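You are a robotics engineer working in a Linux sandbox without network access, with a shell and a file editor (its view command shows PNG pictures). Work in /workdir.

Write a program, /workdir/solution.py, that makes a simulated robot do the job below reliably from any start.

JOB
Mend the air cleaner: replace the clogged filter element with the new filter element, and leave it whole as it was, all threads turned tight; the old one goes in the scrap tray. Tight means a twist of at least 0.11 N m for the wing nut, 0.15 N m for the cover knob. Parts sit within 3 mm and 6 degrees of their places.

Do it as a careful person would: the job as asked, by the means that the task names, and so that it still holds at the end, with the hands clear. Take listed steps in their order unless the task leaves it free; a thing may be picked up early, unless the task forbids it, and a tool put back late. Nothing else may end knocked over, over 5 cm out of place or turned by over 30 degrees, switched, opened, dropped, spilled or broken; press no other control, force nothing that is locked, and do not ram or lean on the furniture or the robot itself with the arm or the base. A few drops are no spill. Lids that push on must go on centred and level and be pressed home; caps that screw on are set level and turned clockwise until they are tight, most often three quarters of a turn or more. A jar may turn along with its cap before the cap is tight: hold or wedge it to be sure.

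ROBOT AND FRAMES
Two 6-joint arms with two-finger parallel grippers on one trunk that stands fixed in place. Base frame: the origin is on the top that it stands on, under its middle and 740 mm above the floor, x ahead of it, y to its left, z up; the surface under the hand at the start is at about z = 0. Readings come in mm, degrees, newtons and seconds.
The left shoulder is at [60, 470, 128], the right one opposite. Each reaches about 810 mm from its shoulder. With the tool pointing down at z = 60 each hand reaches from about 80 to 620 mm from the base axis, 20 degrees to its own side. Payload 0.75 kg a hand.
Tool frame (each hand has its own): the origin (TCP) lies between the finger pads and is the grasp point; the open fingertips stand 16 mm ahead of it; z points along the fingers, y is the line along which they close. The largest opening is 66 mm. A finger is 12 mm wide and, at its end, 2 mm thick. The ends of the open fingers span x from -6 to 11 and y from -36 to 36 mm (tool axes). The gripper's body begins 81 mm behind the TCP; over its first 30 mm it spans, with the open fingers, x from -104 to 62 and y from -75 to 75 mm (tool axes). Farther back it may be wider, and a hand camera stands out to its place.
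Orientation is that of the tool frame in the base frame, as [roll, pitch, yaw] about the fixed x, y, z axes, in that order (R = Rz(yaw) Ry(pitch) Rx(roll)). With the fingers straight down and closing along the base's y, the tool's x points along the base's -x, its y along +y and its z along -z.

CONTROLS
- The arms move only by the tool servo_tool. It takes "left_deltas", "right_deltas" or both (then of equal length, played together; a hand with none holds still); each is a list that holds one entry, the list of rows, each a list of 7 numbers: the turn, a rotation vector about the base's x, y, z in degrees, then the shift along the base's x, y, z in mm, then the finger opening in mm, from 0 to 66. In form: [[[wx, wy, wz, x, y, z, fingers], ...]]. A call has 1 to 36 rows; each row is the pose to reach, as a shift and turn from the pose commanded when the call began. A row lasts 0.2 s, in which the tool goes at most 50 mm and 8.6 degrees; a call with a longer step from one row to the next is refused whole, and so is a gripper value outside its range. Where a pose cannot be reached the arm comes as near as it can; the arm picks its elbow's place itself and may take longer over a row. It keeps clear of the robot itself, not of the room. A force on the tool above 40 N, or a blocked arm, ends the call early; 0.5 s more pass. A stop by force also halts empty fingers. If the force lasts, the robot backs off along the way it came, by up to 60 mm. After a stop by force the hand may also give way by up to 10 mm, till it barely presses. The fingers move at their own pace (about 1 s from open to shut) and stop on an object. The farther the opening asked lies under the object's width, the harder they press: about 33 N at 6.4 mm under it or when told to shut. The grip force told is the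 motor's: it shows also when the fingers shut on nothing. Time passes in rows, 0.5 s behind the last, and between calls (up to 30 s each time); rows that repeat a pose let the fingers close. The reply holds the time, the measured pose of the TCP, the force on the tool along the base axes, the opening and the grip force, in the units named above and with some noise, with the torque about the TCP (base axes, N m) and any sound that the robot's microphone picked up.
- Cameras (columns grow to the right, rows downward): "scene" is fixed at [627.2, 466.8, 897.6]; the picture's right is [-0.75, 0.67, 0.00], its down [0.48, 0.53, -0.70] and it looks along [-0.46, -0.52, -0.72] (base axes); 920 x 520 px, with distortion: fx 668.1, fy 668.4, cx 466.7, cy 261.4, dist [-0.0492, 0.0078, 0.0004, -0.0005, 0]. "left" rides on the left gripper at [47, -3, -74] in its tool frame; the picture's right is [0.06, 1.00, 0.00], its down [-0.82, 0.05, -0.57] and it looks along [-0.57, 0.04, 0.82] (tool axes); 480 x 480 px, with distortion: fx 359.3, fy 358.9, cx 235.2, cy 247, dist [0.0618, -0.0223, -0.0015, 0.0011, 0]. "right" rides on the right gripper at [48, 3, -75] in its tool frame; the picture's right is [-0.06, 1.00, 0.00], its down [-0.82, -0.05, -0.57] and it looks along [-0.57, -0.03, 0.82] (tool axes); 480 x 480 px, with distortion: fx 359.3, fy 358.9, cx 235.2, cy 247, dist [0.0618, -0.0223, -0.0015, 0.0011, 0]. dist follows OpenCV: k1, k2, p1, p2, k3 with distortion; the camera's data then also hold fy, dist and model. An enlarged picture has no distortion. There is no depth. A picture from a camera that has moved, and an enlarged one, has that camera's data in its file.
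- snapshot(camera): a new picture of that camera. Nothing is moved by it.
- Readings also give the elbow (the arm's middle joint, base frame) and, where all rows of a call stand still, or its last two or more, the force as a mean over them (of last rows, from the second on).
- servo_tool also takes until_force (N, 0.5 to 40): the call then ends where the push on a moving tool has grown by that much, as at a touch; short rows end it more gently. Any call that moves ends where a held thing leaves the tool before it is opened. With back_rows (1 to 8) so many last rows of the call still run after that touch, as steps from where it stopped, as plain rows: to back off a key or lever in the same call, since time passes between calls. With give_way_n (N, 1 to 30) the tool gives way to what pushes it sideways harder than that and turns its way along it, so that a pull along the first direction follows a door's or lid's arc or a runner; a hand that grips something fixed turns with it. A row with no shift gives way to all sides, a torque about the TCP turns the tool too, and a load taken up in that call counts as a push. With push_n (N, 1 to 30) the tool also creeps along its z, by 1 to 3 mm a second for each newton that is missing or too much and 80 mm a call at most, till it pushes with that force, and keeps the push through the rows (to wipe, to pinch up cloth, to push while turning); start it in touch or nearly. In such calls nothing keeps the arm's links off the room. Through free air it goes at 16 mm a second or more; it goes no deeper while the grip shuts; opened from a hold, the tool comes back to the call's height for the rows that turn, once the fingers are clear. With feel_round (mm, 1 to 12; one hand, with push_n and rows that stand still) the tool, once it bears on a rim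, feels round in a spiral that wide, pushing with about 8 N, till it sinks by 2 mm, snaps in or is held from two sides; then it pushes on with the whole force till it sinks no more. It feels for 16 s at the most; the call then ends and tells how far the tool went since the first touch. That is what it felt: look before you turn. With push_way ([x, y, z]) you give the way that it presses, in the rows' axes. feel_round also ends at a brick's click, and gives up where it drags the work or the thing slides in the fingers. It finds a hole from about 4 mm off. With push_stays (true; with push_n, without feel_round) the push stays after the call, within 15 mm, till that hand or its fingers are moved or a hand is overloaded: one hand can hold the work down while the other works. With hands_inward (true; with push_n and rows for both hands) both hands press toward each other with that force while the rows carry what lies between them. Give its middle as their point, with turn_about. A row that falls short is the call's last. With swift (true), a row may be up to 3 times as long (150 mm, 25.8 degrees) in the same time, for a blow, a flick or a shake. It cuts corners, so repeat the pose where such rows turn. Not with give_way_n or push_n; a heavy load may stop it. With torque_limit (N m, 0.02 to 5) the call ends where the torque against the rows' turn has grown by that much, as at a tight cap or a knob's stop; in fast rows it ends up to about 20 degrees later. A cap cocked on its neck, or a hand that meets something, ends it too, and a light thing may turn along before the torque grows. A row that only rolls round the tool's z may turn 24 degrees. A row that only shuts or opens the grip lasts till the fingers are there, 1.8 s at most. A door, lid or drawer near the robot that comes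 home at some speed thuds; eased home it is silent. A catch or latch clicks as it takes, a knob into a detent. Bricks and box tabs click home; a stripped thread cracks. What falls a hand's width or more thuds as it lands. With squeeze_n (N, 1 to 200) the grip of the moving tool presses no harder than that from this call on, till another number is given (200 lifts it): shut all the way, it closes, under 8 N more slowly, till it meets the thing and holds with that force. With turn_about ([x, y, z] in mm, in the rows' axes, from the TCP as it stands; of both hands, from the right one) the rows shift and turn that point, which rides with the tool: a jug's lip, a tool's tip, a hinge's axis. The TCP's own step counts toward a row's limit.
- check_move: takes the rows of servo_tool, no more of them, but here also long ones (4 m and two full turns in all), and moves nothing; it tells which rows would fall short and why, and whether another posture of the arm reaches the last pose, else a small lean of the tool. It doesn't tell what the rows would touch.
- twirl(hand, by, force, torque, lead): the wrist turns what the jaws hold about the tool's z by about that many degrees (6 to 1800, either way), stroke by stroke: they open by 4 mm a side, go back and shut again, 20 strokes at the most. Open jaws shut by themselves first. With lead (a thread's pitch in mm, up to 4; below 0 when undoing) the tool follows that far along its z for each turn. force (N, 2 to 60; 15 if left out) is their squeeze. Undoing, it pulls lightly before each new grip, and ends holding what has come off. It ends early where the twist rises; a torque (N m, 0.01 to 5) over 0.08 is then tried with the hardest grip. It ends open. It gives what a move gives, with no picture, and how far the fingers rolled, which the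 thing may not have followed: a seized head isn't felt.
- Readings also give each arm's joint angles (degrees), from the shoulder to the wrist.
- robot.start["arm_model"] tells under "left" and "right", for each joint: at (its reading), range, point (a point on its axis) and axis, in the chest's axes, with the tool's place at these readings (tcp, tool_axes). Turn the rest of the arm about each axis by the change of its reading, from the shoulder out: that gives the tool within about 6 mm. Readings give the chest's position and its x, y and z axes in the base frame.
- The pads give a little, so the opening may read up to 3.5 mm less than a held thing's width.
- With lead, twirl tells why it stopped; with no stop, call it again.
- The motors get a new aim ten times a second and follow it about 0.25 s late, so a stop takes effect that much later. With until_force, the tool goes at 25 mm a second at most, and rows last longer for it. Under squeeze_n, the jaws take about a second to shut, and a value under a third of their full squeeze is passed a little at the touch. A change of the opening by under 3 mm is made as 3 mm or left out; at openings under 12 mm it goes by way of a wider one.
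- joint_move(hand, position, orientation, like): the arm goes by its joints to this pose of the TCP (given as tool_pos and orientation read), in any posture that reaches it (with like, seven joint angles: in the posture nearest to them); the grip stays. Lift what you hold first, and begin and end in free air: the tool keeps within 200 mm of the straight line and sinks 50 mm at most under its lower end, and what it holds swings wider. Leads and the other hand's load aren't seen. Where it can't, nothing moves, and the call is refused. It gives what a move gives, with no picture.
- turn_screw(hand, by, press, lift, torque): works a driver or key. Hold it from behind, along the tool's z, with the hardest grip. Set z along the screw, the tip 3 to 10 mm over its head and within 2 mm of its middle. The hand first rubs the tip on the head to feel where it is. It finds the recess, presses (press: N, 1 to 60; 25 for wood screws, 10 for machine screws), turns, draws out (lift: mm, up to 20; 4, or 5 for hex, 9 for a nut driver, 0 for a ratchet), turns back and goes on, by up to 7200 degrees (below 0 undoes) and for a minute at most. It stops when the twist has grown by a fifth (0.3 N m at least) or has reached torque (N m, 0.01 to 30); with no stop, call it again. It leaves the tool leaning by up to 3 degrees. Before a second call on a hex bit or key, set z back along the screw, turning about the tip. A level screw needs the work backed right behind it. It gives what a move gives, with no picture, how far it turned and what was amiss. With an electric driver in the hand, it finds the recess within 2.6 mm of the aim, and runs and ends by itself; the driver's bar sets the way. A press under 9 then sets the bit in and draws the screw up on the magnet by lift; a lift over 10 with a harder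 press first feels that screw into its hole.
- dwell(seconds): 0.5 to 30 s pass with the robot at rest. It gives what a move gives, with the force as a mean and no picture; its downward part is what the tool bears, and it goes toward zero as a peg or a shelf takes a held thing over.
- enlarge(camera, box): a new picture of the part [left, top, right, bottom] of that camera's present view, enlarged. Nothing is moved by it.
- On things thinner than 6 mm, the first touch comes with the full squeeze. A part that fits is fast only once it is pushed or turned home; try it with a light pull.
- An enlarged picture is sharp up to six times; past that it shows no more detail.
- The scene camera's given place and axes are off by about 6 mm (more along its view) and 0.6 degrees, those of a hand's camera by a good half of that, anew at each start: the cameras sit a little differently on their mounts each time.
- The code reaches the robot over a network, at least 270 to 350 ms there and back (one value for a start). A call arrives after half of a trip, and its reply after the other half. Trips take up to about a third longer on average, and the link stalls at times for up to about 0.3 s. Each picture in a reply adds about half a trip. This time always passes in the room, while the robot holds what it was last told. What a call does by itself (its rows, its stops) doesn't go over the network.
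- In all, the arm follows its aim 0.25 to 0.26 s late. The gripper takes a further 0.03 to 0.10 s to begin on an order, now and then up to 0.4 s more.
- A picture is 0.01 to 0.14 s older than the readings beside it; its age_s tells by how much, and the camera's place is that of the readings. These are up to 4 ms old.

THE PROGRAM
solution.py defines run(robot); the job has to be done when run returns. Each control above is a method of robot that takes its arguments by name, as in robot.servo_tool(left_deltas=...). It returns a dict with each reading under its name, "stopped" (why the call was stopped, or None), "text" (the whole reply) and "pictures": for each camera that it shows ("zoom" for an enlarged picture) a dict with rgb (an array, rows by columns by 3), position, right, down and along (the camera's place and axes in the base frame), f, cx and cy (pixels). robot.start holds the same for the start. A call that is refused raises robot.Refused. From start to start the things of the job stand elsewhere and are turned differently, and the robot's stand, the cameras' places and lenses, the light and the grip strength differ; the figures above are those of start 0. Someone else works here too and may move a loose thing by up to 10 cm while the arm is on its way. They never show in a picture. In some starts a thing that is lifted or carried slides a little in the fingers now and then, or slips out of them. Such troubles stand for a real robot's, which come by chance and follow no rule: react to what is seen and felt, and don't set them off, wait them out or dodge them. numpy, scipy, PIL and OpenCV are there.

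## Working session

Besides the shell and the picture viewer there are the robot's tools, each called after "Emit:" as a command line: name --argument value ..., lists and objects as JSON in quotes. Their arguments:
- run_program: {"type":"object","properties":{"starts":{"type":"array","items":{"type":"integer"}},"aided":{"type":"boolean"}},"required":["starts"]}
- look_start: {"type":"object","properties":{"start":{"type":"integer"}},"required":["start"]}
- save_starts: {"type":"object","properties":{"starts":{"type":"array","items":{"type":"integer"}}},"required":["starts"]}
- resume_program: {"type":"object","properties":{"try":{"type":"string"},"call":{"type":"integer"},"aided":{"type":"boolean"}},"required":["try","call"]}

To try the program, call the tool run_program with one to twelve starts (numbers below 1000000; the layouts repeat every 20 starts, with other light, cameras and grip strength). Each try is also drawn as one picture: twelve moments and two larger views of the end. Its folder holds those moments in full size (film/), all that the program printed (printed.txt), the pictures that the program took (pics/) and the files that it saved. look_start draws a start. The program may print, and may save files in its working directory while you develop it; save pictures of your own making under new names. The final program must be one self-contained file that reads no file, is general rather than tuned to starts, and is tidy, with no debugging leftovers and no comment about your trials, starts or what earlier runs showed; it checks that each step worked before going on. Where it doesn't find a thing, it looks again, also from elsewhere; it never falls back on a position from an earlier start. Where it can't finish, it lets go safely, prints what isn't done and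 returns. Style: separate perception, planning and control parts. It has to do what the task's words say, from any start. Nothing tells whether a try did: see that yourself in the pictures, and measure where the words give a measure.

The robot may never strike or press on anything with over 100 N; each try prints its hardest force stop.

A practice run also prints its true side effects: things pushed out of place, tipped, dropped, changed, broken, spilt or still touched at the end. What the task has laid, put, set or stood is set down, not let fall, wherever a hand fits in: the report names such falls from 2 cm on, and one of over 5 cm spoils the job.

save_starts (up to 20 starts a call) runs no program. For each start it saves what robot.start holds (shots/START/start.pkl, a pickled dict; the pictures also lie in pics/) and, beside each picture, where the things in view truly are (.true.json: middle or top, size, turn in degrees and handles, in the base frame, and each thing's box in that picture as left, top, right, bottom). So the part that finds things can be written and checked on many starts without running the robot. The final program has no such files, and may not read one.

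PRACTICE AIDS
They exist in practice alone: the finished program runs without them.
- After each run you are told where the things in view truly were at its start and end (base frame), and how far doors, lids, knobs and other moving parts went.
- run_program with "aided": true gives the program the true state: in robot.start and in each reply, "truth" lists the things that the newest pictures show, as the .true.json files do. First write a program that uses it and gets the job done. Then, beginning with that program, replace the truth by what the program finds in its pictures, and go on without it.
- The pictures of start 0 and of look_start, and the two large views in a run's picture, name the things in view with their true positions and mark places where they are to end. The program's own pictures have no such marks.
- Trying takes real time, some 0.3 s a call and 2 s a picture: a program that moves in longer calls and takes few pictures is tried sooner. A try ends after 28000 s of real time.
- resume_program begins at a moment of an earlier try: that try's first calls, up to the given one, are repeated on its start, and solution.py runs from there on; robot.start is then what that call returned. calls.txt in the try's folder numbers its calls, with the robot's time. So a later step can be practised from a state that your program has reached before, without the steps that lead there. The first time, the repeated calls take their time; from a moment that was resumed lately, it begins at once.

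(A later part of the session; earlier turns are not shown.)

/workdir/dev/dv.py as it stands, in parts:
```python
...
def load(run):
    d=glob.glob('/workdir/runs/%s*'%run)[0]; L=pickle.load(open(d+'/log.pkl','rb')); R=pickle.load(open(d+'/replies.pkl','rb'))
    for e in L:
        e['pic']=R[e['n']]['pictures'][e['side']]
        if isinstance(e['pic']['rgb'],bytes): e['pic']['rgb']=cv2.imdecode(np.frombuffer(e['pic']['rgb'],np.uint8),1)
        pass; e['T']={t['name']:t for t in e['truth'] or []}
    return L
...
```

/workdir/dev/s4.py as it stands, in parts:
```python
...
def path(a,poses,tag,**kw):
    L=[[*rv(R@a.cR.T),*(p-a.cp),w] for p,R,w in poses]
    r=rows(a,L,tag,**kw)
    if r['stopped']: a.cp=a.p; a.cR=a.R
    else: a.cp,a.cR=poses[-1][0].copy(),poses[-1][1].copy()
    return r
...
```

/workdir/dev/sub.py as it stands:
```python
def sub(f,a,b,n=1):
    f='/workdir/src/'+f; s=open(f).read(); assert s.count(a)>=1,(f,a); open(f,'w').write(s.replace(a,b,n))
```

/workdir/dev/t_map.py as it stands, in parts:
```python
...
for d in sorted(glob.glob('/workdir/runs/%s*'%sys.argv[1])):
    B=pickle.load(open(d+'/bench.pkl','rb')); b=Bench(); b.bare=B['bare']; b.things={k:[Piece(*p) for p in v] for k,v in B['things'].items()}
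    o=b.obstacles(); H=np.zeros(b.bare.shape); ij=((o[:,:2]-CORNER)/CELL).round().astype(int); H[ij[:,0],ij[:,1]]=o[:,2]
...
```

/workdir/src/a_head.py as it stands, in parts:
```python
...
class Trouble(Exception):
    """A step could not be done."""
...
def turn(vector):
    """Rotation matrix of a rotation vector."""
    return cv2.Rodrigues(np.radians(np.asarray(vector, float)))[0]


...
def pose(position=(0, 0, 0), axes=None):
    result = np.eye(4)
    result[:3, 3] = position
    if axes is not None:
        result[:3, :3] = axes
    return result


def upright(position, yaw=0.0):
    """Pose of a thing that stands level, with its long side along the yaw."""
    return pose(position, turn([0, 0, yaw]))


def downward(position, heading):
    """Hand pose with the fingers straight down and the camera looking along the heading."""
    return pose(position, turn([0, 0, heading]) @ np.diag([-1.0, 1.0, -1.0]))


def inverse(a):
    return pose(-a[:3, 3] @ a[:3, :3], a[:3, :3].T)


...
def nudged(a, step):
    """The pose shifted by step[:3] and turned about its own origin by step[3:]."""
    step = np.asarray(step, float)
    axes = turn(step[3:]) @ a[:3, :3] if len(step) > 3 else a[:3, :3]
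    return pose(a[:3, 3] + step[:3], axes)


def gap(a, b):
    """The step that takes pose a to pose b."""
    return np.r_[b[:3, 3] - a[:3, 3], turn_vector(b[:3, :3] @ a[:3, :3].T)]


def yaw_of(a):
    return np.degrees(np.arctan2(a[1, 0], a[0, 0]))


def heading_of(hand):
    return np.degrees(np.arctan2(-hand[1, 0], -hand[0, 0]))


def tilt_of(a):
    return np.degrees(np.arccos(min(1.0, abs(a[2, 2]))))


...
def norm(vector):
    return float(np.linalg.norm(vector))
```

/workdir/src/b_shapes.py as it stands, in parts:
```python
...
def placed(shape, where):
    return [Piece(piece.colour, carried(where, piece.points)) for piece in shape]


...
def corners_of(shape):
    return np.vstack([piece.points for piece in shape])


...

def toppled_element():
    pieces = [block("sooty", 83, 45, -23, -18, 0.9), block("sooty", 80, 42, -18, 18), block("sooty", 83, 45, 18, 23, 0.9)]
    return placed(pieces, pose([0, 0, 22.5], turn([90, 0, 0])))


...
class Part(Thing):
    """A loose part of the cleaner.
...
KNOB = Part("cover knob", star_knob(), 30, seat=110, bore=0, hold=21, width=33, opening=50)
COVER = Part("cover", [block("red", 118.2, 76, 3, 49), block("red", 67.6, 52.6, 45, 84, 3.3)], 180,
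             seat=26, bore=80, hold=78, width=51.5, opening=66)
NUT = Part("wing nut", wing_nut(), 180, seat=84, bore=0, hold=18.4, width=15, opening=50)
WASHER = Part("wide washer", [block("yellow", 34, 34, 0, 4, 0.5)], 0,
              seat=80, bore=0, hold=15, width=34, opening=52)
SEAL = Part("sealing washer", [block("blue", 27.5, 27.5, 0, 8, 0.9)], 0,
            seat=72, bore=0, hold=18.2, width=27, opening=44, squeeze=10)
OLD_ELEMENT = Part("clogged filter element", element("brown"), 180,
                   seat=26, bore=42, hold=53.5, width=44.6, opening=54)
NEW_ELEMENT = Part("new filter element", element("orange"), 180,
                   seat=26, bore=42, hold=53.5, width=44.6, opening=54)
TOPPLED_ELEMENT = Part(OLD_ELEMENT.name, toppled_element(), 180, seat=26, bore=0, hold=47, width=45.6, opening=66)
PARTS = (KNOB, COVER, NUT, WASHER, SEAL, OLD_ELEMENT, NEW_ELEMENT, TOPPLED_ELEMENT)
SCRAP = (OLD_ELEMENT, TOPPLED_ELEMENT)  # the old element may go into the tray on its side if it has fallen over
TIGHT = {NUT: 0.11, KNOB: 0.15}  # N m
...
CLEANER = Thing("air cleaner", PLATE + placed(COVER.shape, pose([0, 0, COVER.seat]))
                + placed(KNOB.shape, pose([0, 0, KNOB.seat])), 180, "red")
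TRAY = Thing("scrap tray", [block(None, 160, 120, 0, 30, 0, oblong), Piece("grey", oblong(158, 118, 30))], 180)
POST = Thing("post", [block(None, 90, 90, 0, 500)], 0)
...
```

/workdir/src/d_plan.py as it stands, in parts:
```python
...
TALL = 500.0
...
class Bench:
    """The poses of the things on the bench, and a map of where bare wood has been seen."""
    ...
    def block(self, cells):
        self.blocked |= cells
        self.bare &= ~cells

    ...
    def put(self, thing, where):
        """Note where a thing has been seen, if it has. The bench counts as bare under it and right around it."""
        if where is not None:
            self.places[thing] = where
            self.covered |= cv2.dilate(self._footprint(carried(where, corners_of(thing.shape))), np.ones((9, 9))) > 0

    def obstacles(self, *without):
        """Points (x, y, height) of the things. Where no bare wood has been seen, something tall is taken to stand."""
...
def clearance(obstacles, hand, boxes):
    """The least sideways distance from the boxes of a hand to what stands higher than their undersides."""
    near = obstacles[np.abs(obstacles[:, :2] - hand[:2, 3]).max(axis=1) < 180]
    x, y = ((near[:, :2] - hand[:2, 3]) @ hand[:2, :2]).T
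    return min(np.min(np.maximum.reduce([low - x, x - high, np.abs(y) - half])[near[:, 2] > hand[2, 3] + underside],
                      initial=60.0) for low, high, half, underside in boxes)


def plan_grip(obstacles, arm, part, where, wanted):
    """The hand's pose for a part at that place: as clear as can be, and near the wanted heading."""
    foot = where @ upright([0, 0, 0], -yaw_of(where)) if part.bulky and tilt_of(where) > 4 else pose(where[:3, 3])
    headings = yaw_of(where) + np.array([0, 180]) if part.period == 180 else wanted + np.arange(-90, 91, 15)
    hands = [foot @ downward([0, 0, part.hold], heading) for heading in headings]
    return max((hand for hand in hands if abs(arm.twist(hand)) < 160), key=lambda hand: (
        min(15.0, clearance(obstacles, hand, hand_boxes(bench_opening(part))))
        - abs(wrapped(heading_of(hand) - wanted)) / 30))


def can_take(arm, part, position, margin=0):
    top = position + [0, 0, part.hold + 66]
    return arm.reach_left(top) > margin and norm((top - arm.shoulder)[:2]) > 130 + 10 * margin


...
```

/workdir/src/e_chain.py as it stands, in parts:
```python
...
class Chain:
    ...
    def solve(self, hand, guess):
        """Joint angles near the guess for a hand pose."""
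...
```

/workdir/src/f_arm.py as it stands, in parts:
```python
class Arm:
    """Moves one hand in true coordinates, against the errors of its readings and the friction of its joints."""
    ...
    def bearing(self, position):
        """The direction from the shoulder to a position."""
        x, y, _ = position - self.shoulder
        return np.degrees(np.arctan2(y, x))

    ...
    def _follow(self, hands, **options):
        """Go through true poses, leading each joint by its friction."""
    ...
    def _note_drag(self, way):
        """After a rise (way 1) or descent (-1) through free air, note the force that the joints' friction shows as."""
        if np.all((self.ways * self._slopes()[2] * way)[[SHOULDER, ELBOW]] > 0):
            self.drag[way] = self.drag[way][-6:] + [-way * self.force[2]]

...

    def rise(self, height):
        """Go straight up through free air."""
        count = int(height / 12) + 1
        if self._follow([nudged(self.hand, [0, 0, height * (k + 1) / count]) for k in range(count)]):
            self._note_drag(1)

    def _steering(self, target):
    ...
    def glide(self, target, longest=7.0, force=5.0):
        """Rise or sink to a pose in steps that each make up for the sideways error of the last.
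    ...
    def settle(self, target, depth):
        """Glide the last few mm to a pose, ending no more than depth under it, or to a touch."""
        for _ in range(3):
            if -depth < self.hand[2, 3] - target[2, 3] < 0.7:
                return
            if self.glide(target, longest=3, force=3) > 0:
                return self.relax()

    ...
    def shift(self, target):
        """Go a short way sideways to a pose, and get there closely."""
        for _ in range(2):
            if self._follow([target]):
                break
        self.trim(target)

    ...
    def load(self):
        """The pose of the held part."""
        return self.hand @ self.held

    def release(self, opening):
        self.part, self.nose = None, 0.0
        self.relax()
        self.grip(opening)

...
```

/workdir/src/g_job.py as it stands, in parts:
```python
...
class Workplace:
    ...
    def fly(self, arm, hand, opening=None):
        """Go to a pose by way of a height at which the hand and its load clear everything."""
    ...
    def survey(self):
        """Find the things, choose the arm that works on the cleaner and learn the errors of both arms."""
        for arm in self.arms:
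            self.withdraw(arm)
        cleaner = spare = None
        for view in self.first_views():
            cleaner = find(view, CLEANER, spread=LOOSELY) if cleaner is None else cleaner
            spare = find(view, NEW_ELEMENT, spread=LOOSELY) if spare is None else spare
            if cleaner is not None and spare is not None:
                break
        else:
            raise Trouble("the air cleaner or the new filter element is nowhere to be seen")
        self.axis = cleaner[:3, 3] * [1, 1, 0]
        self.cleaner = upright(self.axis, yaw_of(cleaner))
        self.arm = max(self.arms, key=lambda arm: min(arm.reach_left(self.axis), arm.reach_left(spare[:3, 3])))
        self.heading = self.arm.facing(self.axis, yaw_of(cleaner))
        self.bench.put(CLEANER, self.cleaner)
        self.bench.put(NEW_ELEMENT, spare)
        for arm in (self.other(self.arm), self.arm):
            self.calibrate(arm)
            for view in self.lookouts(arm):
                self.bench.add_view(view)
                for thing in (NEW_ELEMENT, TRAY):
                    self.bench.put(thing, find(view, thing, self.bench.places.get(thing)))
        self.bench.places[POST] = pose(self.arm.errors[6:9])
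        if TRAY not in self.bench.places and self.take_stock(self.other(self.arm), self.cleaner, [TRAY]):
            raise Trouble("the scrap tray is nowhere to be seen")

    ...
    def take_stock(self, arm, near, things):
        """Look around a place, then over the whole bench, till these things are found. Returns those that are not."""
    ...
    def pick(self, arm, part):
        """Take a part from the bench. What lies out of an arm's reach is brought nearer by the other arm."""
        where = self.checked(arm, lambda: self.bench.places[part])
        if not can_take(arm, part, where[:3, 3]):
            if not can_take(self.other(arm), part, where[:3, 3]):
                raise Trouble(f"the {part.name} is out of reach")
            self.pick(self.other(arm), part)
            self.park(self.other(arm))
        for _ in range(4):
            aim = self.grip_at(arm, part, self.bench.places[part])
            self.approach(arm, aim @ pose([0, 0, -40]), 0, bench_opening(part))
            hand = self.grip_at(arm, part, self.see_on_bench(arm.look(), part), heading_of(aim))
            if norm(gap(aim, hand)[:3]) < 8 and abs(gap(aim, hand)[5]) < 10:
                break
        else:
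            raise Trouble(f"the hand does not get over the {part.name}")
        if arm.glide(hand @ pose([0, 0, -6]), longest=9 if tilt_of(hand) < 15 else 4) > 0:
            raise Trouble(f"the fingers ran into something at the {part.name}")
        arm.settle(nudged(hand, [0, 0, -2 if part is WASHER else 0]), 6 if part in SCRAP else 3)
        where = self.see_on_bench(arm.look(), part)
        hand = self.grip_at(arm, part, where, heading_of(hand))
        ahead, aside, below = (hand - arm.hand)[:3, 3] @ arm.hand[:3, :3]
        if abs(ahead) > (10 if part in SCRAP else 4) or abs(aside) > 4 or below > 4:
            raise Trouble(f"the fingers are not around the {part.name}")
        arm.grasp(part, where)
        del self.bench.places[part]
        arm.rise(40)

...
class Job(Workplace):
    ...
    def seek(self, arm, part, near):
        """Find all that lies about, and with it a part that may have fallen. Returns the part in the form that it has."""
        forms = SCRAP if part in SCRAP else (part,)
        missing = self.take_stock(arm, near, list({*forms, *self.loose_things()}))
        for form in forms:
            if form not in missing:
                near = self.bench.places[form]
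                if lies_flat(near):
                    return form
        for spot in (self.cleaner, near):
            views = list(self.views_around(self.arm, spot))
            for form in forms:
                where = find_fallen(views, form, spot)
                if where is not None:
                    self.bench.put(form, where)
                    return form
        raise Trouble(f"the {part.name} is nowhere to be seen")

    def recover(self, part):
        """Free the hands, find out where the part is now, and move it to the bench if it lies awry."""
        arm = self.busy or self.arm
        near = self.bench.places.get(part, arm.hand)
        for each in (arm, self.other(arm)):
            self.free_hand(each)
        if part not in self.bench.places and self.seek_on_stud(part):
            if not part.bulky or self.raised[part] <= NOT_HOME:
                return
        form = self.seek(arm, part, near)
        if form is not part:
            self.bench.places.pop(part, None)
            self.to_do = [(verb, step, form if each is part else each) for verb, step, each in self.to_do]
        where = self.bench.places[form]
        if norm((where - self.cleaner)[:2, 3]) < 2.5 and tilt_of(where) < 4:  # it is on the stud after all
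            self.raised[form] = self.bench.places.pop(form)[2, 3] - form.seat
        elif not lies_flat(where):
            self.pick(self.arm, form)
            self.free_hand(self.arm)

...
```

View /tmp/a.png

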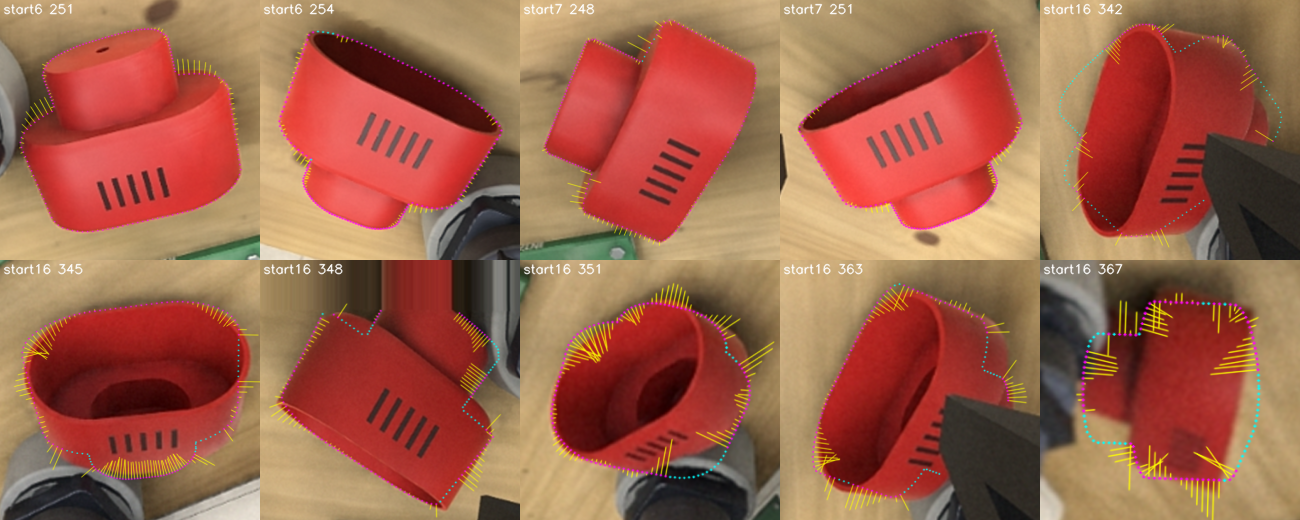

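```bash
cd /workdir; python - <<'E'
import sys; sys.path.insert(0,'dev')
from sub import sub
sub('b_shapes.py','''def toppled_element():
    pieces = [block("sooty", 83, 45, -23, -18, 0.9), block("sooty", 80, 42, -18, 18), block("sooty", 83, 45, 18, 23, 0.9)]
    return placed(pieces, pose([0, 0, 22.5], turn([90, 0, 0])))
''','''def toppled(shape, depth):
    """The shape on its flat side, with its top toward -y and the origin under the middle of its first depth mm."""
    return placed(shape, pose([0, depth / 2, corners_of(shape)[:, 1].max()], turn([90, 0, 0])))
''')
sub('b_shapes.py','''TOPPLED_ELEMENT = Part(OLD_ELEMENT.name, toppled_element(), 180, seat=26, bore=0, hold=47, width=45.6, opening=66)
PARTS = (KNOB, COVER, NUT, WASHER, SEAL, OLD_ELEMENT, NEW_ELEMENT, TOPPLED_ELEMENT)
''','''TOPPLED_COVER = Part(COVER.name, toppled([block("red", 118.2, 76, 0, 51, 1), COVER.shape[1]], 51), 360,
                     seat=26, bore=0, hold=83, width=50.5, opening=66)
TOPPLED_ELEMENT = Part(OLD_ELEMENT.name, toppled([block("sooty", 83, 45, 0, 5, 0.9), block("sooty", 80, 42, 5, 41),
                                                  block("sooty", 83, 45, 41, 46, 0.9)], 46), 180,
                       seat=26, bore=0, hold=47, width=45.6, opening=66)
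PARTS = (KNOB, COVER, NUT, WASHER, SEAL, OLD_ELEMENT, NEW_ELEMENT, TOPPLED_COVER, TOPPLED_ELEMENT)
''')
sub('d_plan.py','if part.period == 180 else wanted','if part.period >= 180 else wanted')
s=open('src/d_plan.py').read()
s+='''

def plan_tipping(obstacles, arm):
    """The hand's pose, in a roomy place, in which the toppled cover that it holds has been rolled past its balance."""
    rim = pose([0, corners_of(TOPPLED_COVER.shape)[:, 1].max(), 0])
    hand = pose(axes=turn([-63, 0, 0])) @ inverse(rim) @ inverse(arm.held)
    boxes = [(-40, 95, 70, -TALL), (90, 210, 110, 30), (210, 320, 70, 90)]  # cover, gripper and wrist, from the rim on
    options = []
    for x, y, twist in product(range(100, 500, 20), range(-600, 601, 20), (0, 20, -20, 40, -40)):
        position = np.array([x, y, 0.0])
        if can_take(arm, COVER, position, 25):
            yaw = arm.bearing(position) + twist - heading_of(hand)
            free = clearance(obstacles, upright(position, yaw + 90), boxes)
            options.append((min(free, 20) - abs(twist) / 10, upright(position, yaw) @ hand))
    score, hand = max(options, key=lambda option: option[0])
    if score < -15:
        raise Trouble("there is no room to stand the cover up")
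    return hand
'''
open('src/d_plan.py','w').write(s)
sub('f_arm.py','''    def rise(self, height):
        """Go straight up through free air."""
        count = int(height / 12) + 1
        if self._follow([nudged(self.hand, [0, 0, height * (k + 1) / count]) for k in range(count)]):
            self._note_drag(1)
''','''    def go_straight(self, target):
        """Go slowly along a straight line. Tells whether nothing stopped the hand."""
        step = gap(self.hand, target)
        count = int(norm(step[:3]) / 12) + 1
        return self._follow([nudged(self.hand, step * (k + 1) / count) for k in range(count)])

    def rise(self, height):
        """Go straight up through free air."""
        if self.go_straight(nudged(self.hand, [0, 0, height])):
            self._note_drag(1)
''')
sub('g_job.py','''        if arm.glide(hand @ pose([0, 0, -6]), longest=9 if tilt_of(hand) < 15 else 4) > 0:
            raise Trouble(f"the fingers ran into something at the {part.name}")
        arm.settle(nudged(hand, [0, 0, -2 if part is WASHER else 0]), 6 if part in SCRAP else 3)
''','''        if tilt_of(hand) > 12:
            arm.go_straight(hand @ pose([0, 0, -15]))
            arm.shift(hand)
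        elif arm.glide(hand @ pose([0, 0, -6]), longest=9) > 0:
            raise Trouble(f"the fingers ran into something at the {part.name}")
        else:
            arm.settle(nudged(hand, [0, 0, -2 if part is WASHER else 0]), 6 if part in SCRAP else 3)
''')
sub('g_job.py','''        forms = SCRAP if part in SCRAP else (part,)
''','''        forms = [form for form in PARTS if form.name == part.name]
        for form in forms:
            self.bench.places.pop(form, None)
''')
sub('g_job.py','''        if form is not part:
            self.bench.places.pop(part, None)
            self.to_do = [(verb, step, form if each is part else each) for verb, step, each in self.to_do]
        where = self.bench.places[form]
        if norm(''','''        where = self.bench.places[form]
        if form in SCRAP:
            self.to_do = [(verb, step, form if each is part else each) for verb, step, each in self.to_do]
        if form is TOPPLED_COVER:
            self.stand_cover_up()
        elif norm(''')
sub('g_job.py','''    def recover(self, part):''','''    def stand_cover_up(self):
        """Take the toppled cover by its upper side, roll it past its balance and let it settle on its rim."""
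        arm = self.arm
        self.pick(arm, TOPPLED_COVER)
        hand = plan_tipping(self.bench.obstacles(), arm)
        self.fly(arm, nudged(hand, [0, 0, 35]))
        arm.go_straight(hand)
        arm.release(66)
        arm.go_straight(hand @ pose([0, 0, -45]))
        arm.rise(150)
        if self.take_stock(arm, hand, [COVER]):
            raise Trouble("the cover does not stand up")

    def recover(self, part):''')
E
cat > dev/t_tip.py <<'E'
from dv import *
import time
class R: pass
for d in sorted(glob.glob('/workdir/runs/03[89]_start*'))[:24]:
    rec=pickle.load(open(d+'/replies.pkl','rb')); B=pickle.load(open(d+'/bench.pkl','rb')); r=R(); r.start=rec[0]
    k=int(yaw_of(B['cleaner'])*0+(1 if np.sign(next(t for t in rec[0]['truth'] if 'cover' in t['name'])['yaw'])>0 else 0))
    arm=Arm(r,('left','right')[k]); arm.errors=B['errors'][k]; b=Bench(); b.bare=B['bare'].copy()
    b.put(CLEANER,B['cleaner']); b.places[POST]=pose(arm.errors[6:9]); L=pickle.load(open(d+'/log.pkl','rb')); F=L[-1]['frame']
    e=next(t for t in rec[0]['truth'] if 'new' in t['name']); b.put(NEW_ELEMENT,F@upright([*e['centre'][:2],0],e['yaw']))
    t=[t for x in L[:100] for t in x['truth'] or [] if 'knob' in t['name'] and t['centre'][2]<15]; t and b.put(KNOB,F@upright([*t[0]['centre'][:2],0]))
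    b.put(TRAY,F@upright([*next(t for x in L for t in x['truth'] or [] if t['name']=='scrap tray')['centre'][:2],0],90))
    out=[]
    for yaw in (0,180):
        arm.held=pose([0,0,83],np.diag([-1.,1,-1])@turn([0,0,yaw])); t0=time.time()
        try:
            h=plan_tipping(b.obstacles(),arm); q=arm.angles
            for s in np.linspace(0,1,12): q=arm.chain.solve(pose(h[:3,3]+[0,0,150*(1-s)],turn(gap(downward(h[:3,3],heading_of(h)),h)[3:]*s)@downward(h[:3,3],heading_of(h))[:3,:3]),q)
            out.append('%s h%.0f tl%.0f q%s'%(np.round(h[:3,3]),heading_of(h),tilt_of(h),np.round(q)))
        except Trouble: out.append('NO ROOM')
    print(d[-3:],*out,'%.1fs'%(time.time()-t0))
E
cd dev; python t_tip.py
```

```text
102 [287.  -7.  60.] h58 tl63 q[ 82.  55.  54. -56. 101.  28.] [ 322. -129.   60.] h82 tl63 q[ 36.  50.  64.  42. 114. -46.] 2.2s
104 [380. 137.  60.] h-74 tl63 q[ 30.  57.  51.  46. 117. -40.] [343. 189.  60.] h-36 tl63 q[ 67.  36.  91. -50.  95.  47.] 2.1s
105 [ 364. -273.   60.] h65 tl63 q[ 62.  16. 129. -76.  67.  52.] [ 328. -242.   60.] h8 tl63 q[ 10.  15. 132.  76.  66. -53.] 2.2s
107 [422.  34.  60.] h-96 tl63 q[ 40.  70.  24.  26. 139. -56.] [411.  18.  60.] h-8 tl63 q[ 62.  85.  -6. -37. 149.  40.] 2.2s
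108 [151. -97.  60.] h-126 tl63 q[ 71.  70.  26.  25. 138. -57.] [  99. -107.   60.] h-42 tl63 q[ 96.  79.   8. -31. 147.  49.] 2.3s
109 [405. 183.  60.] h-46 tl63 q[ 19.  43.  79.  53.  96. -40.] [390. 205.  60.] h-28 tl63 q[ 60.  41.  83. -50.  98.  44.] 2.3s
111 [ 390. -245.   60.] h28 tl63 q[ 57.  35.  93. -52.  93.  47.] [ 386. -242.   60.] h48 tl63 q[ 13.  38.  89.  48.  98. -48.] 2.0s
113 [394. 302.  60.] h6 tl63 q[ -2.  17. 128.  77.  66. -51.] [393. 238.  60.] h-7 tl63 q[ 52.  45.  74. -41. 109.  50.] 2.2s
114 [372. -20.  60.] h51 tl63 q[ 73.  65.  35. -59. 105.  19.] [ 398. -203.   60.] h68 tl63 q[ 22.  51.  63.  42. 114. -46.] 1.9s
115 [151. -96.  60.] h-126 tl63 q[ 71.  72.  22.  27. 139. -54.] [  77. -105.   60.] h-43 tl63 q[ 98.  80.   5. -32. 147.  48.] 2.4s
116 [412. -18.  60.] h8 tl63 q[ 62.  73.  18. -28. 140.  52.] [422. -34.  60.] h95 tl63 q[ 40.  77.  11.  31. 146. -51.] 2.3s
117 [302.  64.  60.] h-86 tl63 q[ 43.  59.  47.  48. 117. -37.] [298.  64.  60.] h-94 tl63 q[ 81.  28. 108. -78.  63.  40.] 2.3s
114 [373. -39.  60.] h49 tl63 q[ 72.  60.  45. -57. 103.  24.] [ 398. -203.   60.] h68 tl63 q[ 22.  51.  63.  42. 114. -46.] 2.1s
116 [389.   1.  60.] h11 tl63 q[ 65.  73.  18. -28. 140.  52.] [ 394. -302.   60.] h-6 tl63 q[ -2.  17. 127.  77.  66. -51.] 2.3s
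200 [368. -27.  60.] h31 tl63 q[ 70.  86.  -9. -61. 132.  10.] [382.  -7.  60.] h83 tl63 q[ 42.  73.  18.  47. 128. -30.] 2.2s
201 [ 401. -281.   60.] h18 tl63 q[ 51.  36.  92. -48.  96.  48.] [ 402. -209.   60.] h82 tl63 q[ 25.  57.  50.  36. 126. -51.] 2.3s
203 [313. 201.  60.] h-12 tl63 q[ 18.  16. 130.  79.  64. -52.] NO ROOM 2.4s
206 [151. -96.  60.] h-126 tl63 q[ 71.  86.  -8.  37. 150. -40.] [  55. -104.   60.] h-46 tl63 q[101.  72.  20. -27. 140.  53.] 2.3s
210 [472. 374.  60.] h-57 tl63 q[  0.  55.  54.  36. 124. -52.] [368. -21.  60.] h-11 tl63 q[ 68.  82.   1. -31. 149.  49.] 2.3s
211 [ 347. -207.   60.] h32 tl63 q[ 65.  36.  92. -49.  96.  48.] [ 365. -223.   60.] h46 tl63 q[ 16.  35.  94.  50.  94. -48.] 2.3s
212 [398. 269.  60.] h-38 tl63 q[  8.  35.  94.  51.  93. -48.] [384. 253.  60.] h-65 tl63 q[ 61.  20. 123. -75.  67.  49.] 2.4s
216 [391. -18.  60.] h8 tl63 q[ 64.  77.  10. -32. 146.  50.] [ 392. -302.   60.] h-7 tl63 q[ -2.  17. 129.  78.  65. -52.] 2.2s
218 [160. -58.  60.] h-107 tl63 q[ 65.  86.  -8.  59. 135. -13.] [364. -20.  60.] h-15 tl63 q[ 69.  82.  -1. -36. 148.  43.] 2.0s
219 [374. 322.  60.] h6 tl63 q[ -6.  15. 132.  75.  68. -54.] [367.  -1.  60.] h-12 tl63 q[ 67.  70.  24. -27. 138.  54.] 2.3s
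```

```bash
cd /workdir && wc -l src/* && cat dev/build.sh && cat dev/m_slip.py && cat dev/slip.py && ls runs | tail -5
```

```text
   96 src/a_head.py
  154 src/b_shapes.py
  363 src/c_vision.py
  142 src/d_plan.py
   47 src/e_chain.py
  318 src/f_arm.py
  632 src/g_job.py
   10 src/z_run.py
 1762 total
cd /workdir; cat src/[a-y]_*.py "$@" > solution.py
WHICH={}
_sd=Workplace.set_down
def sd(s,arm,where):
    if arm.part in WHICH: DROP[:]=[WHICH.pop(arm.part)]
    return _sd(s,arm,where)
Workplace.set_down=sd
_rec=Job.recover
def rec(s,part):
    try: return _rec(s,part)
    finally:
        t=truth(s.robot,'cleaner cover' if part is COVER else part.name); say('!!! RECOVERED?',part.name,part in s.bench.places,'true',np.round(carried(inverse(s.cleaner)@frame(),t['centre'])),t.get('tilt'))
Job.recover=rec
_sf=Job.seek
def sf(s,arm,part,near):
    f=_sf(s,arm,part,near); w=s.bench.places[f]; t=truth(s.robot,'cleaner cover' if part is COVER else part.name)
    say('!!! FOUND','toppled' if f is TOPPLED_ELEMENT else '',np.round(carried(inverse(s.cleaner)@w,[0,0,f.height/2])),round(tilt_of(w)),'true',np.round(carried(inverse(s.cleaner)@frame(),t['centre'])),t.get('tilt')); return f
Job.seek=sf
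def run(robot):
    robot=Spy(robot); rng=np.random.default_rng(seed(robot)+SALT)
    for part,p in ODDS:
        a,d,k=rng.uniform(0,360),rng.uniform(6,34),rng.uniform()
        if rng.uniform()<p: WHICH[part]=2 if k<.25 and part is not COVER else tuple(np.round((d*(.6 if part is COVER else 1)*along(a))[:2]).tolist())
    try:
        j=Job(robot); j.to_do=[t for t in j.to_do if t[0]!='fit']; Job.do_next_step.__defaults__=None; _att.__defaults__=(4,)
        try: j.mend(); say('DONE',robot.t)
        except (Trouble,robot.Refused) as t: say('FAILED',t)
        j.leave()
    finally: save()
SALT=0; ODDS=((COVER,1),(WASHER,1),(SEAL,1),(OLD_ELEMENT,1))


# ---- dev: let a held part fall in a chosen call ----
DROP=[]   # [row or (dx,dy)] : the next servo call opens the fingers there and reports the loss
def _spy_get(s,name,_g=Spy.__getattr__):
    f=_g(s,name)
    if name!='servo_tool': return f
    def g(**kw):
        key=[k for k in kw if k.endswith('_deltas')][0]; rows=kw[key][0]
        if not DROP or len(rows)<3: return f(**kw)
        row=DROP.pop(); w=s.last.get(key[:-6]+'width') or 40; how=row
        if isinstance(row,tuple):
            r=list(rows[0]); r[3]+=row[0]; r[4]+=row[1]; rows=[list(rows[0])]+[list(r) for _ in range(6)]; row=4
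        else: row=min(row,len(rows)-1); rows=[list(r) for r in rows[:row+3]]
        for r in rows[row:]: r[6]=min(66.,w+12)
        r=dict(f(**{key:[rows]})); r['stopped']='the held thing left the tool'; say('!!! DROPPED',how); return r
    return g
Spy.__getattr__=_spy_get
def seed(robot): return int(abs(sum(robot.start['right_tool_pos'])+robot.start['pictures']['scene']['position'][0]*7)*10)
043_start16
043_start18
043_start2
043_start6
043_start9
```

```bash
cd /workdir && cat src/a_head.py src/b_shapes.py src/d_plan.py
```

```text
"""Replace the clogged filter element of an air cleaner with a two-armed robot.

Lengths are in mm and angles in degrees. Poses are 4 x 4 matrices.
"""
from collections import namedtuple
from functools import partial
from itertools import product

import cv2
import numpy as np
from scipy.optimize import least_squares
from scipy.spatial.transform import Rotation


class Trouble(Exception):
    """A step could not be done."""


# ======================================================================
# Geometry
# ======================================================================

def turn(vector):
    """Rotation matrix of a rotation vector."""
    return cv2.Rodrigues(np.radians(np.asarray(vector, float)))[0]


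def turn_vector(matrix):
    return Rotation.from_matrix(matrix).as_rotvec(degrees=True)


def axes_of(directions):
    """Rotation matrix with these three rounded directions as its columns."""
    return Rotation.from_matrix(np.array(directions, float).T).as_matrix()


def pose(position=(0, 0, 0), axes=None):
    result = np.eye(4)
    result[:3, 3] = position
    if axes is not None:
        result[:3, :3] = axes
    return result


def upright(position, yaw=0.0):
    """Pose of a thing that stands level, with its long side along the yaw."""
    return pose(position, turn([0, 0, yaw]))


def downward(position, heading):
    """Hand pose with the fingers straight down and the camera looking along the heading."""
    return pose(position, turn([0, 0, heading]) @ np.diag([-1.0, 1.0, -1.0]))


def inverse(a):
    return pose(-a[:3, 3] @ a[:3, :3], a[:3, :3].T)


def carried(a, points):
    return np.asarray(points, float) @ a[:3, :3].T + a[:3, 3]


def nudged(a, step):
    """The pose shifted by step[:3] and turned about its own origin by step[3:]."""
    step = np.asarray(step, float)
    axes = turn(step[3:]) @ a[:3, :3] if len(step) > 3 else a[:3, :3]
    return pose(a[:3, 3] + step[:3], axes)


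def gap(a, b):
    """The step that takes pose a to pose b."""
    return np.r_[b[:3, 3] - a[:3, 3], turn_vector(b[:3, :3] @ a[:3, :3].T)]


def yaw_of(a):
    return np.degrees(np.arctan2(a[1, 0], a[0, 0]))


def heading_of(hand):
    return np.degrees(np.arctan2(-hand[1, 0], -hand[0, 0]))


def tilt_of(a):
    return np.degrees(np.arccos(min(1.0, abs(a[2, 2]))))


def wrapped(angle, period=360.0):
    return (angle + period / 2) % period - period / 2


def along(heading):
    return np.array([np.cos(np.radians(heading)), np.sin(np.radians(heading)), 0.0])


def norm(vector):
    return float(np.linalg.norm(vector))


# ======================================================================
# Shapes of the things: convex pieces, listed from the bottom up, with the
# origin under the middle and x along the long side. A piece without a
# colour only hides what lies behind it.
# ======================================================================

Piece = namedtuple("Piece", "colour points")


def oval(length, width, z, centre=(0, 0)):
    """Level outline with half-round ends; a circle if length and width are equal."""
    angles = np.radians(np.r_[np.linspace(-90, 90, 17), np.linspace(90, 270, 17)])
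    ends = np.repeat([1, -1], 17) * (length - width) / 2
    return np.c_[centre[0] + ends + width / 2 * np.cos(angles),
                 centre[1] + width / 2 * np.sin(angles), np.full(34, float(z))]


def oblong(length, width, z):
    return np.array([[i * length / 2, j * width / 2, z] for i, j in ((1, 1), (-1, 1), (-1, -1), (1, -1))], float)


def block(colour, length, width, low, high, bevel=0.0, outline=oval, **where):
    """A prism whose top and bottom edges are bevelled."""
    levels = ((low, bevel), (low + bevel, 0), (high - bevel, 0), (high, bevel))
    return Piece(colour, np.vstack([outline(length - 2 * cut, width - 2 * cut, z, **where) for z, cut in levels]))


def face(colour, length, width, z):
    return Piece(colour, oval(length, width, z))


def placed(shape, where):
    return [Piece(piece.colour, carried(where, piece.points)) for piece in shape]


def plain(shape):
    return [Piece(None, piece.points) for piece in shape]


def corners_of(shape):
    return np.vstack([piece.points for piece in shape])


def middle_of(shape):
    """The point on the shape's axis at the height of what shows of it."""
    return np.array([0, 0, corners_of([piece for piece in shape if piece.colour])[:, 2].mean()])


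def mirrored(piece, axis):
    return [piece, Piece(piece.colour, piece.points * (1 - 2 * np.eye(3)[axis]))]


def fingers(opening):
    """Both fingers in the hand's axes."""
    corners = np.array([[x, y, 16.2] for x in (5.7, -4.2) for y in (-0.1, 1.6)]
                       + [[x, y, -54] for x in (21.1, -25.5) for y in (4.9, 28.2)])
    return mirrored(Piece("black", corners + [0, opening / 2, 0]), 1)


def finger_roots(opening):
    corners = np.array([[x, y, z] for x in (24, -30) for y in (22, 60) for z in (-44, -60)])
    return mirrored(Piece(None, corners + [0, opening / 2, 0]), 1)


def element(colour):
    return [block(None, 83, 45, 0, 41), block(colour, 83, 45, 41, 46, 0.9)]


def toppled(shape, depth):
    """The shape on its flat side, with its top toward -y and the origin under the middle of its first depth mm."""
    return placed(shape, pose([0, depth / 2, corners_of(shape)[:, 1].max()], turn([90, 0, 0])))


def star_knob():
    levels = ((15.8, 4.4), (17.4, 7), (17.4, 18.4), (14.3, 22))
    return [block("dark grey", 18, 18, 0, 6)] + [
        Piece("dark grey", np.array([radius * along(phase + angle) + [0, 0, z]
                                     for radius, z in levels for angle in range(0, 360, 60)])) for phase in (0, 30)]


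def wing_nut():
    """Its upright faces mirror what lies around, so only those that look up have a colour."""
    crest = [(4.5, 7.8), (13, 17.3), (17.7, 17.3)]
    sides, top = (np.array([[x, y, z] for x, z in profile for y in (-1.4, 1.4)])
                  for profile in (crest + [(19, 12), (7, 1)], crest))
    return ([block(None, 15.8, 15.8, 0, 7.8)] + mirrored(Piece(None, sides), 0)
            + [face("grey", 15.8, 15.8, 7.8), face("not grey", 8.8, 8.8, 7.8)] + mirrored(Piece("grey", top), 0))


PLATE = [block("green", 190, 120, 0, 10, 0.5, oblong)] + [
    block("grey", 8.7, 8.7, 10, 16.5, 0.8, centre=(i * 83.1, j * 48.1)) for i in (1, -1) for j in (1, -1)
] + [block(None, 127, 84, 10, 30)]
STUD_TIP = 117.0
SLEEVE_TOP = 60.0
TRAY_FLOOR = 4.0


class Thing:
    """period is the turn after which it looks the same (0 if it is round); colour is what it is sought by."""

    def __init__(self, name, shape, period, colour=None):
        self.name, self.shape, self.period = name, shape, period
        self.height = corners_of(shape)[:, 2].max()
        self.colour = colour or next((piece.colour for piece in shape if piece.colour), None)


class Part(Thing):
    """A loose part of the cleaner.

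    seat: the height of its underside on the cleaner; bore: how far above that its hole meets the stud;
    hold: the height of the hand above its underside; width, opening, squeeze: how it is gripped.
    """

    def __init__(self, name, shape, period, seat, bore, hold, width, opening, squeeze=200):
        super().__init__(name, shape, period)
        self.seat, self.bore, self.hold = seat, bore, hold
        self.width, self.opening, self.squeeze = width, opening, squeeze
        self.bulky = width > 40  # the fingers line up with its sides, and it blocks the hand's view


KNOB = Part("cover knob", star_knob(), 30, seat=110, bore=0, hold=21, width=33, opening=50)
COVER = Part("cover", [block("red", 118.2, 76, 3, 49), block("red", 67.6, 52.6, 45, 84, 3.3)], 180,
             seat=26, bore=80, hold=78, width=51.5, opening=66)
NUT = Part("wing nut", wing_nut(), 180, seat=84, bore=0, hold=18.4, width=15, opening=50)
WASHER = Part("wide washer", [block("yellow", 34, 34, 0, 4, 0.5)], 0,
              seat=80, bore=0, hold=15, width=34, opening=52)
SEAL = Part("sealing washer", [block("blue", 27.5, 27.5, 0, 8, 0.9)], 0,
            seat=72, bore=0, hold=18.2, width=27, opening=44, squeeze=10)
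OLD_ELEMENT = Part("clogged filter element", element("brown"), 180,
                   seat=26, bore=42, hold=53.5, width=44.6, opening=54)
NEW_ELEMENT = Part("new filter element", element("orange"), 180,
                   seat=26, bore=42, hold=53.5, width=44.6, opening=54)
TOPPLED_COVER = Part(COVER.name, toppled([block("red", 118.2, 76, 0, 51, 1), COVER.shape[1]], 51), 360,
                     seat=26, bore=0, hold=83, width=50.5, opening=66)
TOPPLED_ELEMENT = Part(OLD_ELEMENT.name, toppled([block("sooty", 83, 45, 0, 5, 0.9), block("sooty", 80, 42, 5, 41),
                                                  block("sooty", 83, 45, 41, 46, 0.9)], 46), 180,
                       seat=26, bore=0, hold=47, width=45.6, opening=66)
PARTS = (KNOB, COVER, NUT, WASHER, SEAL, OLD_ELEMENT, NEW_ELEMENT, TOPPLED_COVER, TOPPLED_ELEMENT)
SCRAP = (OLD_ELEMENT, TOPPLED_ELEMENT)  # the old element may go into the tray on its side if it has fallen over
TIGHT = {NUT: 0.11, KNOB: 0.15}  # N m
PITCH, THREAD_LENGTH = 1.05, 6.8

SLEEVE = Thing("foam sleeve", [block(None, 96, 58, 0, 34), face("pale", 96, 58, 34), face("not pale", 85, 47, 34)], 180)
CLEANER = Thing("air cleaner", PLATE + placed(COVER.shape, pose([0, 0, COVER.seat]))
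                + placed(KNOB.shape, pose([0, 0, KNOB.seat])), 180, "red")
TRAY = Thing("scrap tray", [block(None, 160, 120, 0, 30, 0, oblong), Piece("grey", oblong(158, 118, 30))], 180)
POST = Thing("post", [block(None, 90, 90, 0, 500)], 0)
RESERVED = Thing("room for the old element", plain(OLD_ELEMENT.shape), 180)


def stud(above):
    return [block(None, 6, 6, above, STUD_TIP)] if above < STUD_TIP else []


# ======================================================================
# Planning: free room on the bench
# ======================================================================

CELL = 5
CORNER = np.array([-300, -750])
TALL = 500.0


def hand_boxes(opening):
    """The room that a hand needs: least x, greatest x, half width (hand's axes) and height of the underside."""
    return [(-10, 10, opening / 2 + 8, -17), (-17, 15, opening / 2 + 18, 5), (-28, 24, opening / 2 + 34, 30),
            (20, 85, 32, 55), (-108, 60, 78, 76)]


def spiral(count):
    """The sideways offset of each further try at a hole."""
    return 0.8 * np.sqrt(count) * along(137.5 * count)


def bench_opening(part):
    return min(66.0, part.width + 24)


class Bench:
    """The poses of the things on the bench, and a map of where bare wood has been seen."""

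    def __init__(self):
        self.cells = np.moveaxis(np.mgrid[:200, :300], 0, -1) * CELL + CORNER
        self.bare = np.zeros(self.cells.shape[:2], bool)
        self.covered, self.blocked = np.zeros_like(self.bare), np.zeros_like(self.bare)
        self.places = {}

    def _cells_under(self, view, mask):
        """The cells that the marked pixels of a view show, without specks."""
        points = np.c_[self.cells.reshape(-1, 2), np.zeros(self.bare.size)]
        pixels = view.pixels(points).astype(np.float32).reshape(self.cells.shape)
        marked = cv2.remap(mask.astype(np.float32), pixels, None, cv2.INTER_LINEAR) > 0.5
        steep = np.linalg.norm(self.cells - view.camera[:2, 3], axis=2) < 1.8 * view.camera[2, 3]
        return cv2.morphologyEx((marked & steep).astype(np.uint8), cv2.MORPH_OPEN, np.ones((3, 3))) > 0

    def _footprint(self, points):
        mask = np.zeros(self.bare.shape, np.uint8)
        cv2.fillConvexPoly(mask, cv2.convexHull(np.round((points[:, :2] - CORNER)[:, ::-1] / CELL).astype(np.int32)), 1)
        return mask

    def _pieces(self, without=()):
        return [piece for thing, where in self.places.items() if thing not in without
                for piece in placed(thing.shape, where)]

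    def add_view(self, view):
        self.bare |= self._cells_under(view, view.likeness("wood")) & ~self.blocked

    def block(self, cells):
        self.blocked |= cells
        self.bare &= ~cells

    def surprises(self, view, position):
        """The cells around a position that were bare but now show something that is not on the map."""
        unknown = (view.likeness("wood") < 0.5) & ~view.hidden & (view.paint(self._pieces([RESERVED]), 10) < 0)
        return self._cells_under(view, unknown) & self.bare & (np.linalg.norm(self.cells - position[:2], axis=2) < 120)

    def put(self, thing, where):
        """Note where a thing has been seen, if it has. The bench counts as bare under it and right around it."""
        if where is not None:
            self.places[thing] = where
            self.covered |= cv2.dilate(self._footprint(carried(where, corners_of(thing.shape))), np.ones((9, 9))) > 0

    def obstacles(self, *without):
        """Points (x, y, height) of the things. Where no bare wood has been seen, something tall is taken to stand."""
        bare = cv2.morphologyEx((self.bare | self.covered).astype(np.uint8), cv2.MORPH_CLOSE, np.ones((7, 7)))
        heights = np.where(bare, 0.0, TALL)
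        for piece in self._pieces(without):
            heights = np.maximum(heights, self._footprint(piece.points) * piece.points[:, 2].max())
        return np.c_[self.cells[heights > 0], heights[heights > 0]]


def clearance(obstacles, hand, boxes):
    """The least sideways distance from the boxes of a hand to what stands higher than their undersides."""
    near = obstacles[np.abs(obstacles[:, :2] - hand[:2, 3]).max(axis=1) < 180]
    x, y = ((near[:, :2] - hand[:2, 3]) @ hand[:2, :2]).T
    return min(np.min(np.maximum.reduce([low - x, x - high, np.abs(y) - half])[near[:, 2] > hand[2, 3] + underside],
                      initial=60.0) for low, high, half, underside in boxes)


def plan_grip(obstacles, arm, part, where, wanted):
    """The hand's pose for a part at that place: as clear as can be, and near the wanted heading."""
    foot = where @ upright([0, 0, 0], -yaw_of(where)) if part.bulky and tilt_of(where) > 4 else pose(where[:3, 3])
    headings = yaw_of(where) + np.array([0, 180]) if part.period >= 180 else wanted + np.arange(-90, 91, 15)
    hands = [foot @ downward([0, 0, part.hold], heading) for heading in headings]
    return max((hand for hand in hands if abs(arm.twist(hand)) < 160), key=lambda hand: (
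        min(15.0, clearance(obstacles, hand, hand_boxes(bench_opening(part))))
        - abs(wrapped(heading_of(hand) - wanted)) / 30))


def can_take(arm, part, position, margin=0):
    top = position + [0, 0, part.hold + 66]
    return arm.reach_left(top) > margin and norm((top - arm.shoulder)[:2]) > 130 + 10 * margin


def plan_place(obstacles, arms, part, heading, near):
    """A roomy place for a part, close to a point, where each of the arms can take it."""
    length, width, _ = np.ptp(corners_of(part.shape), axis=0)
    room = 60 if part.height > 60 else 35
    outline = [(-length / 2, length / 2, width / 2, -TALL)]
    positions = np.array([[x, y, 0.0] for x in range(40, 500, 10) for y in range(-400, 401, 10)])
    best, best_score = None, -np.inf
    for position in positions[np.argsort(np.linalg.norm(positions - near, axis=1))]:
        distance = norm(position - near)
        if -distance < best_score:
            break
        if not all(can_take(arm, part, position, 8) for arm in arms):
            continue
        hands = [downward(position + [0, 0, part.hold], arm.facing(position, heading)) for arm in arms]
        free = min(clearance(obstacles, hand, hand_boxes(bench_opening(part))) for hand in hands)
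        apart = clearance(obstacles, hands[0], outline)
        score = 20 * min(0, free - 15) + 8 * min(0, apart - room) - distance
        if free > 0 and apart > 8 and score > best_score:
            best, best_score = upright(position, heading), score
    if best is None:
        raise Trouble(f"there is no room for the {part.name}")
    return best


def plan_tipping(obstacles, arm):
    """The hand's pose, in a roomy place, in which the toppled cover that it holds has been rolled past its balance."""
    rim = pose([0, corners_of(TOPPLED_COVER.shape)[:, 1].max(), 0])
    hand = pose(axes=turn([-63, 0, 0])) @ inverse(rim) @ inverse(arm.held)
    boxes = [(-40, 95, 70, -TALL), (90, 210, 110, 30), (210, 320, 70, 90)]  # cover, gripper and wrist, from the rim on
    options = []
    for x, y, twist in product(range(100, 500, 20), range(-600, 601, 20), (0, 20, -20, 40, -40)):
        position = np.array([x, y, 0.0])
        if can_take(arm, COVER, position, 25):
            yaw = arm.bearing(position) + twist - heading_of(hand)
            free = clearance(obstacles, upright(position, yaw + 90), boxes)
            options.append((min(free, 20) - abs(twist) / 10, upright(position, yaw) @ hand))
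    score, hand = max(options, key=lambda option: option[0])
    if score < -15:
        raise Trouble("there is no room to stand the cover up")
    return hand
```

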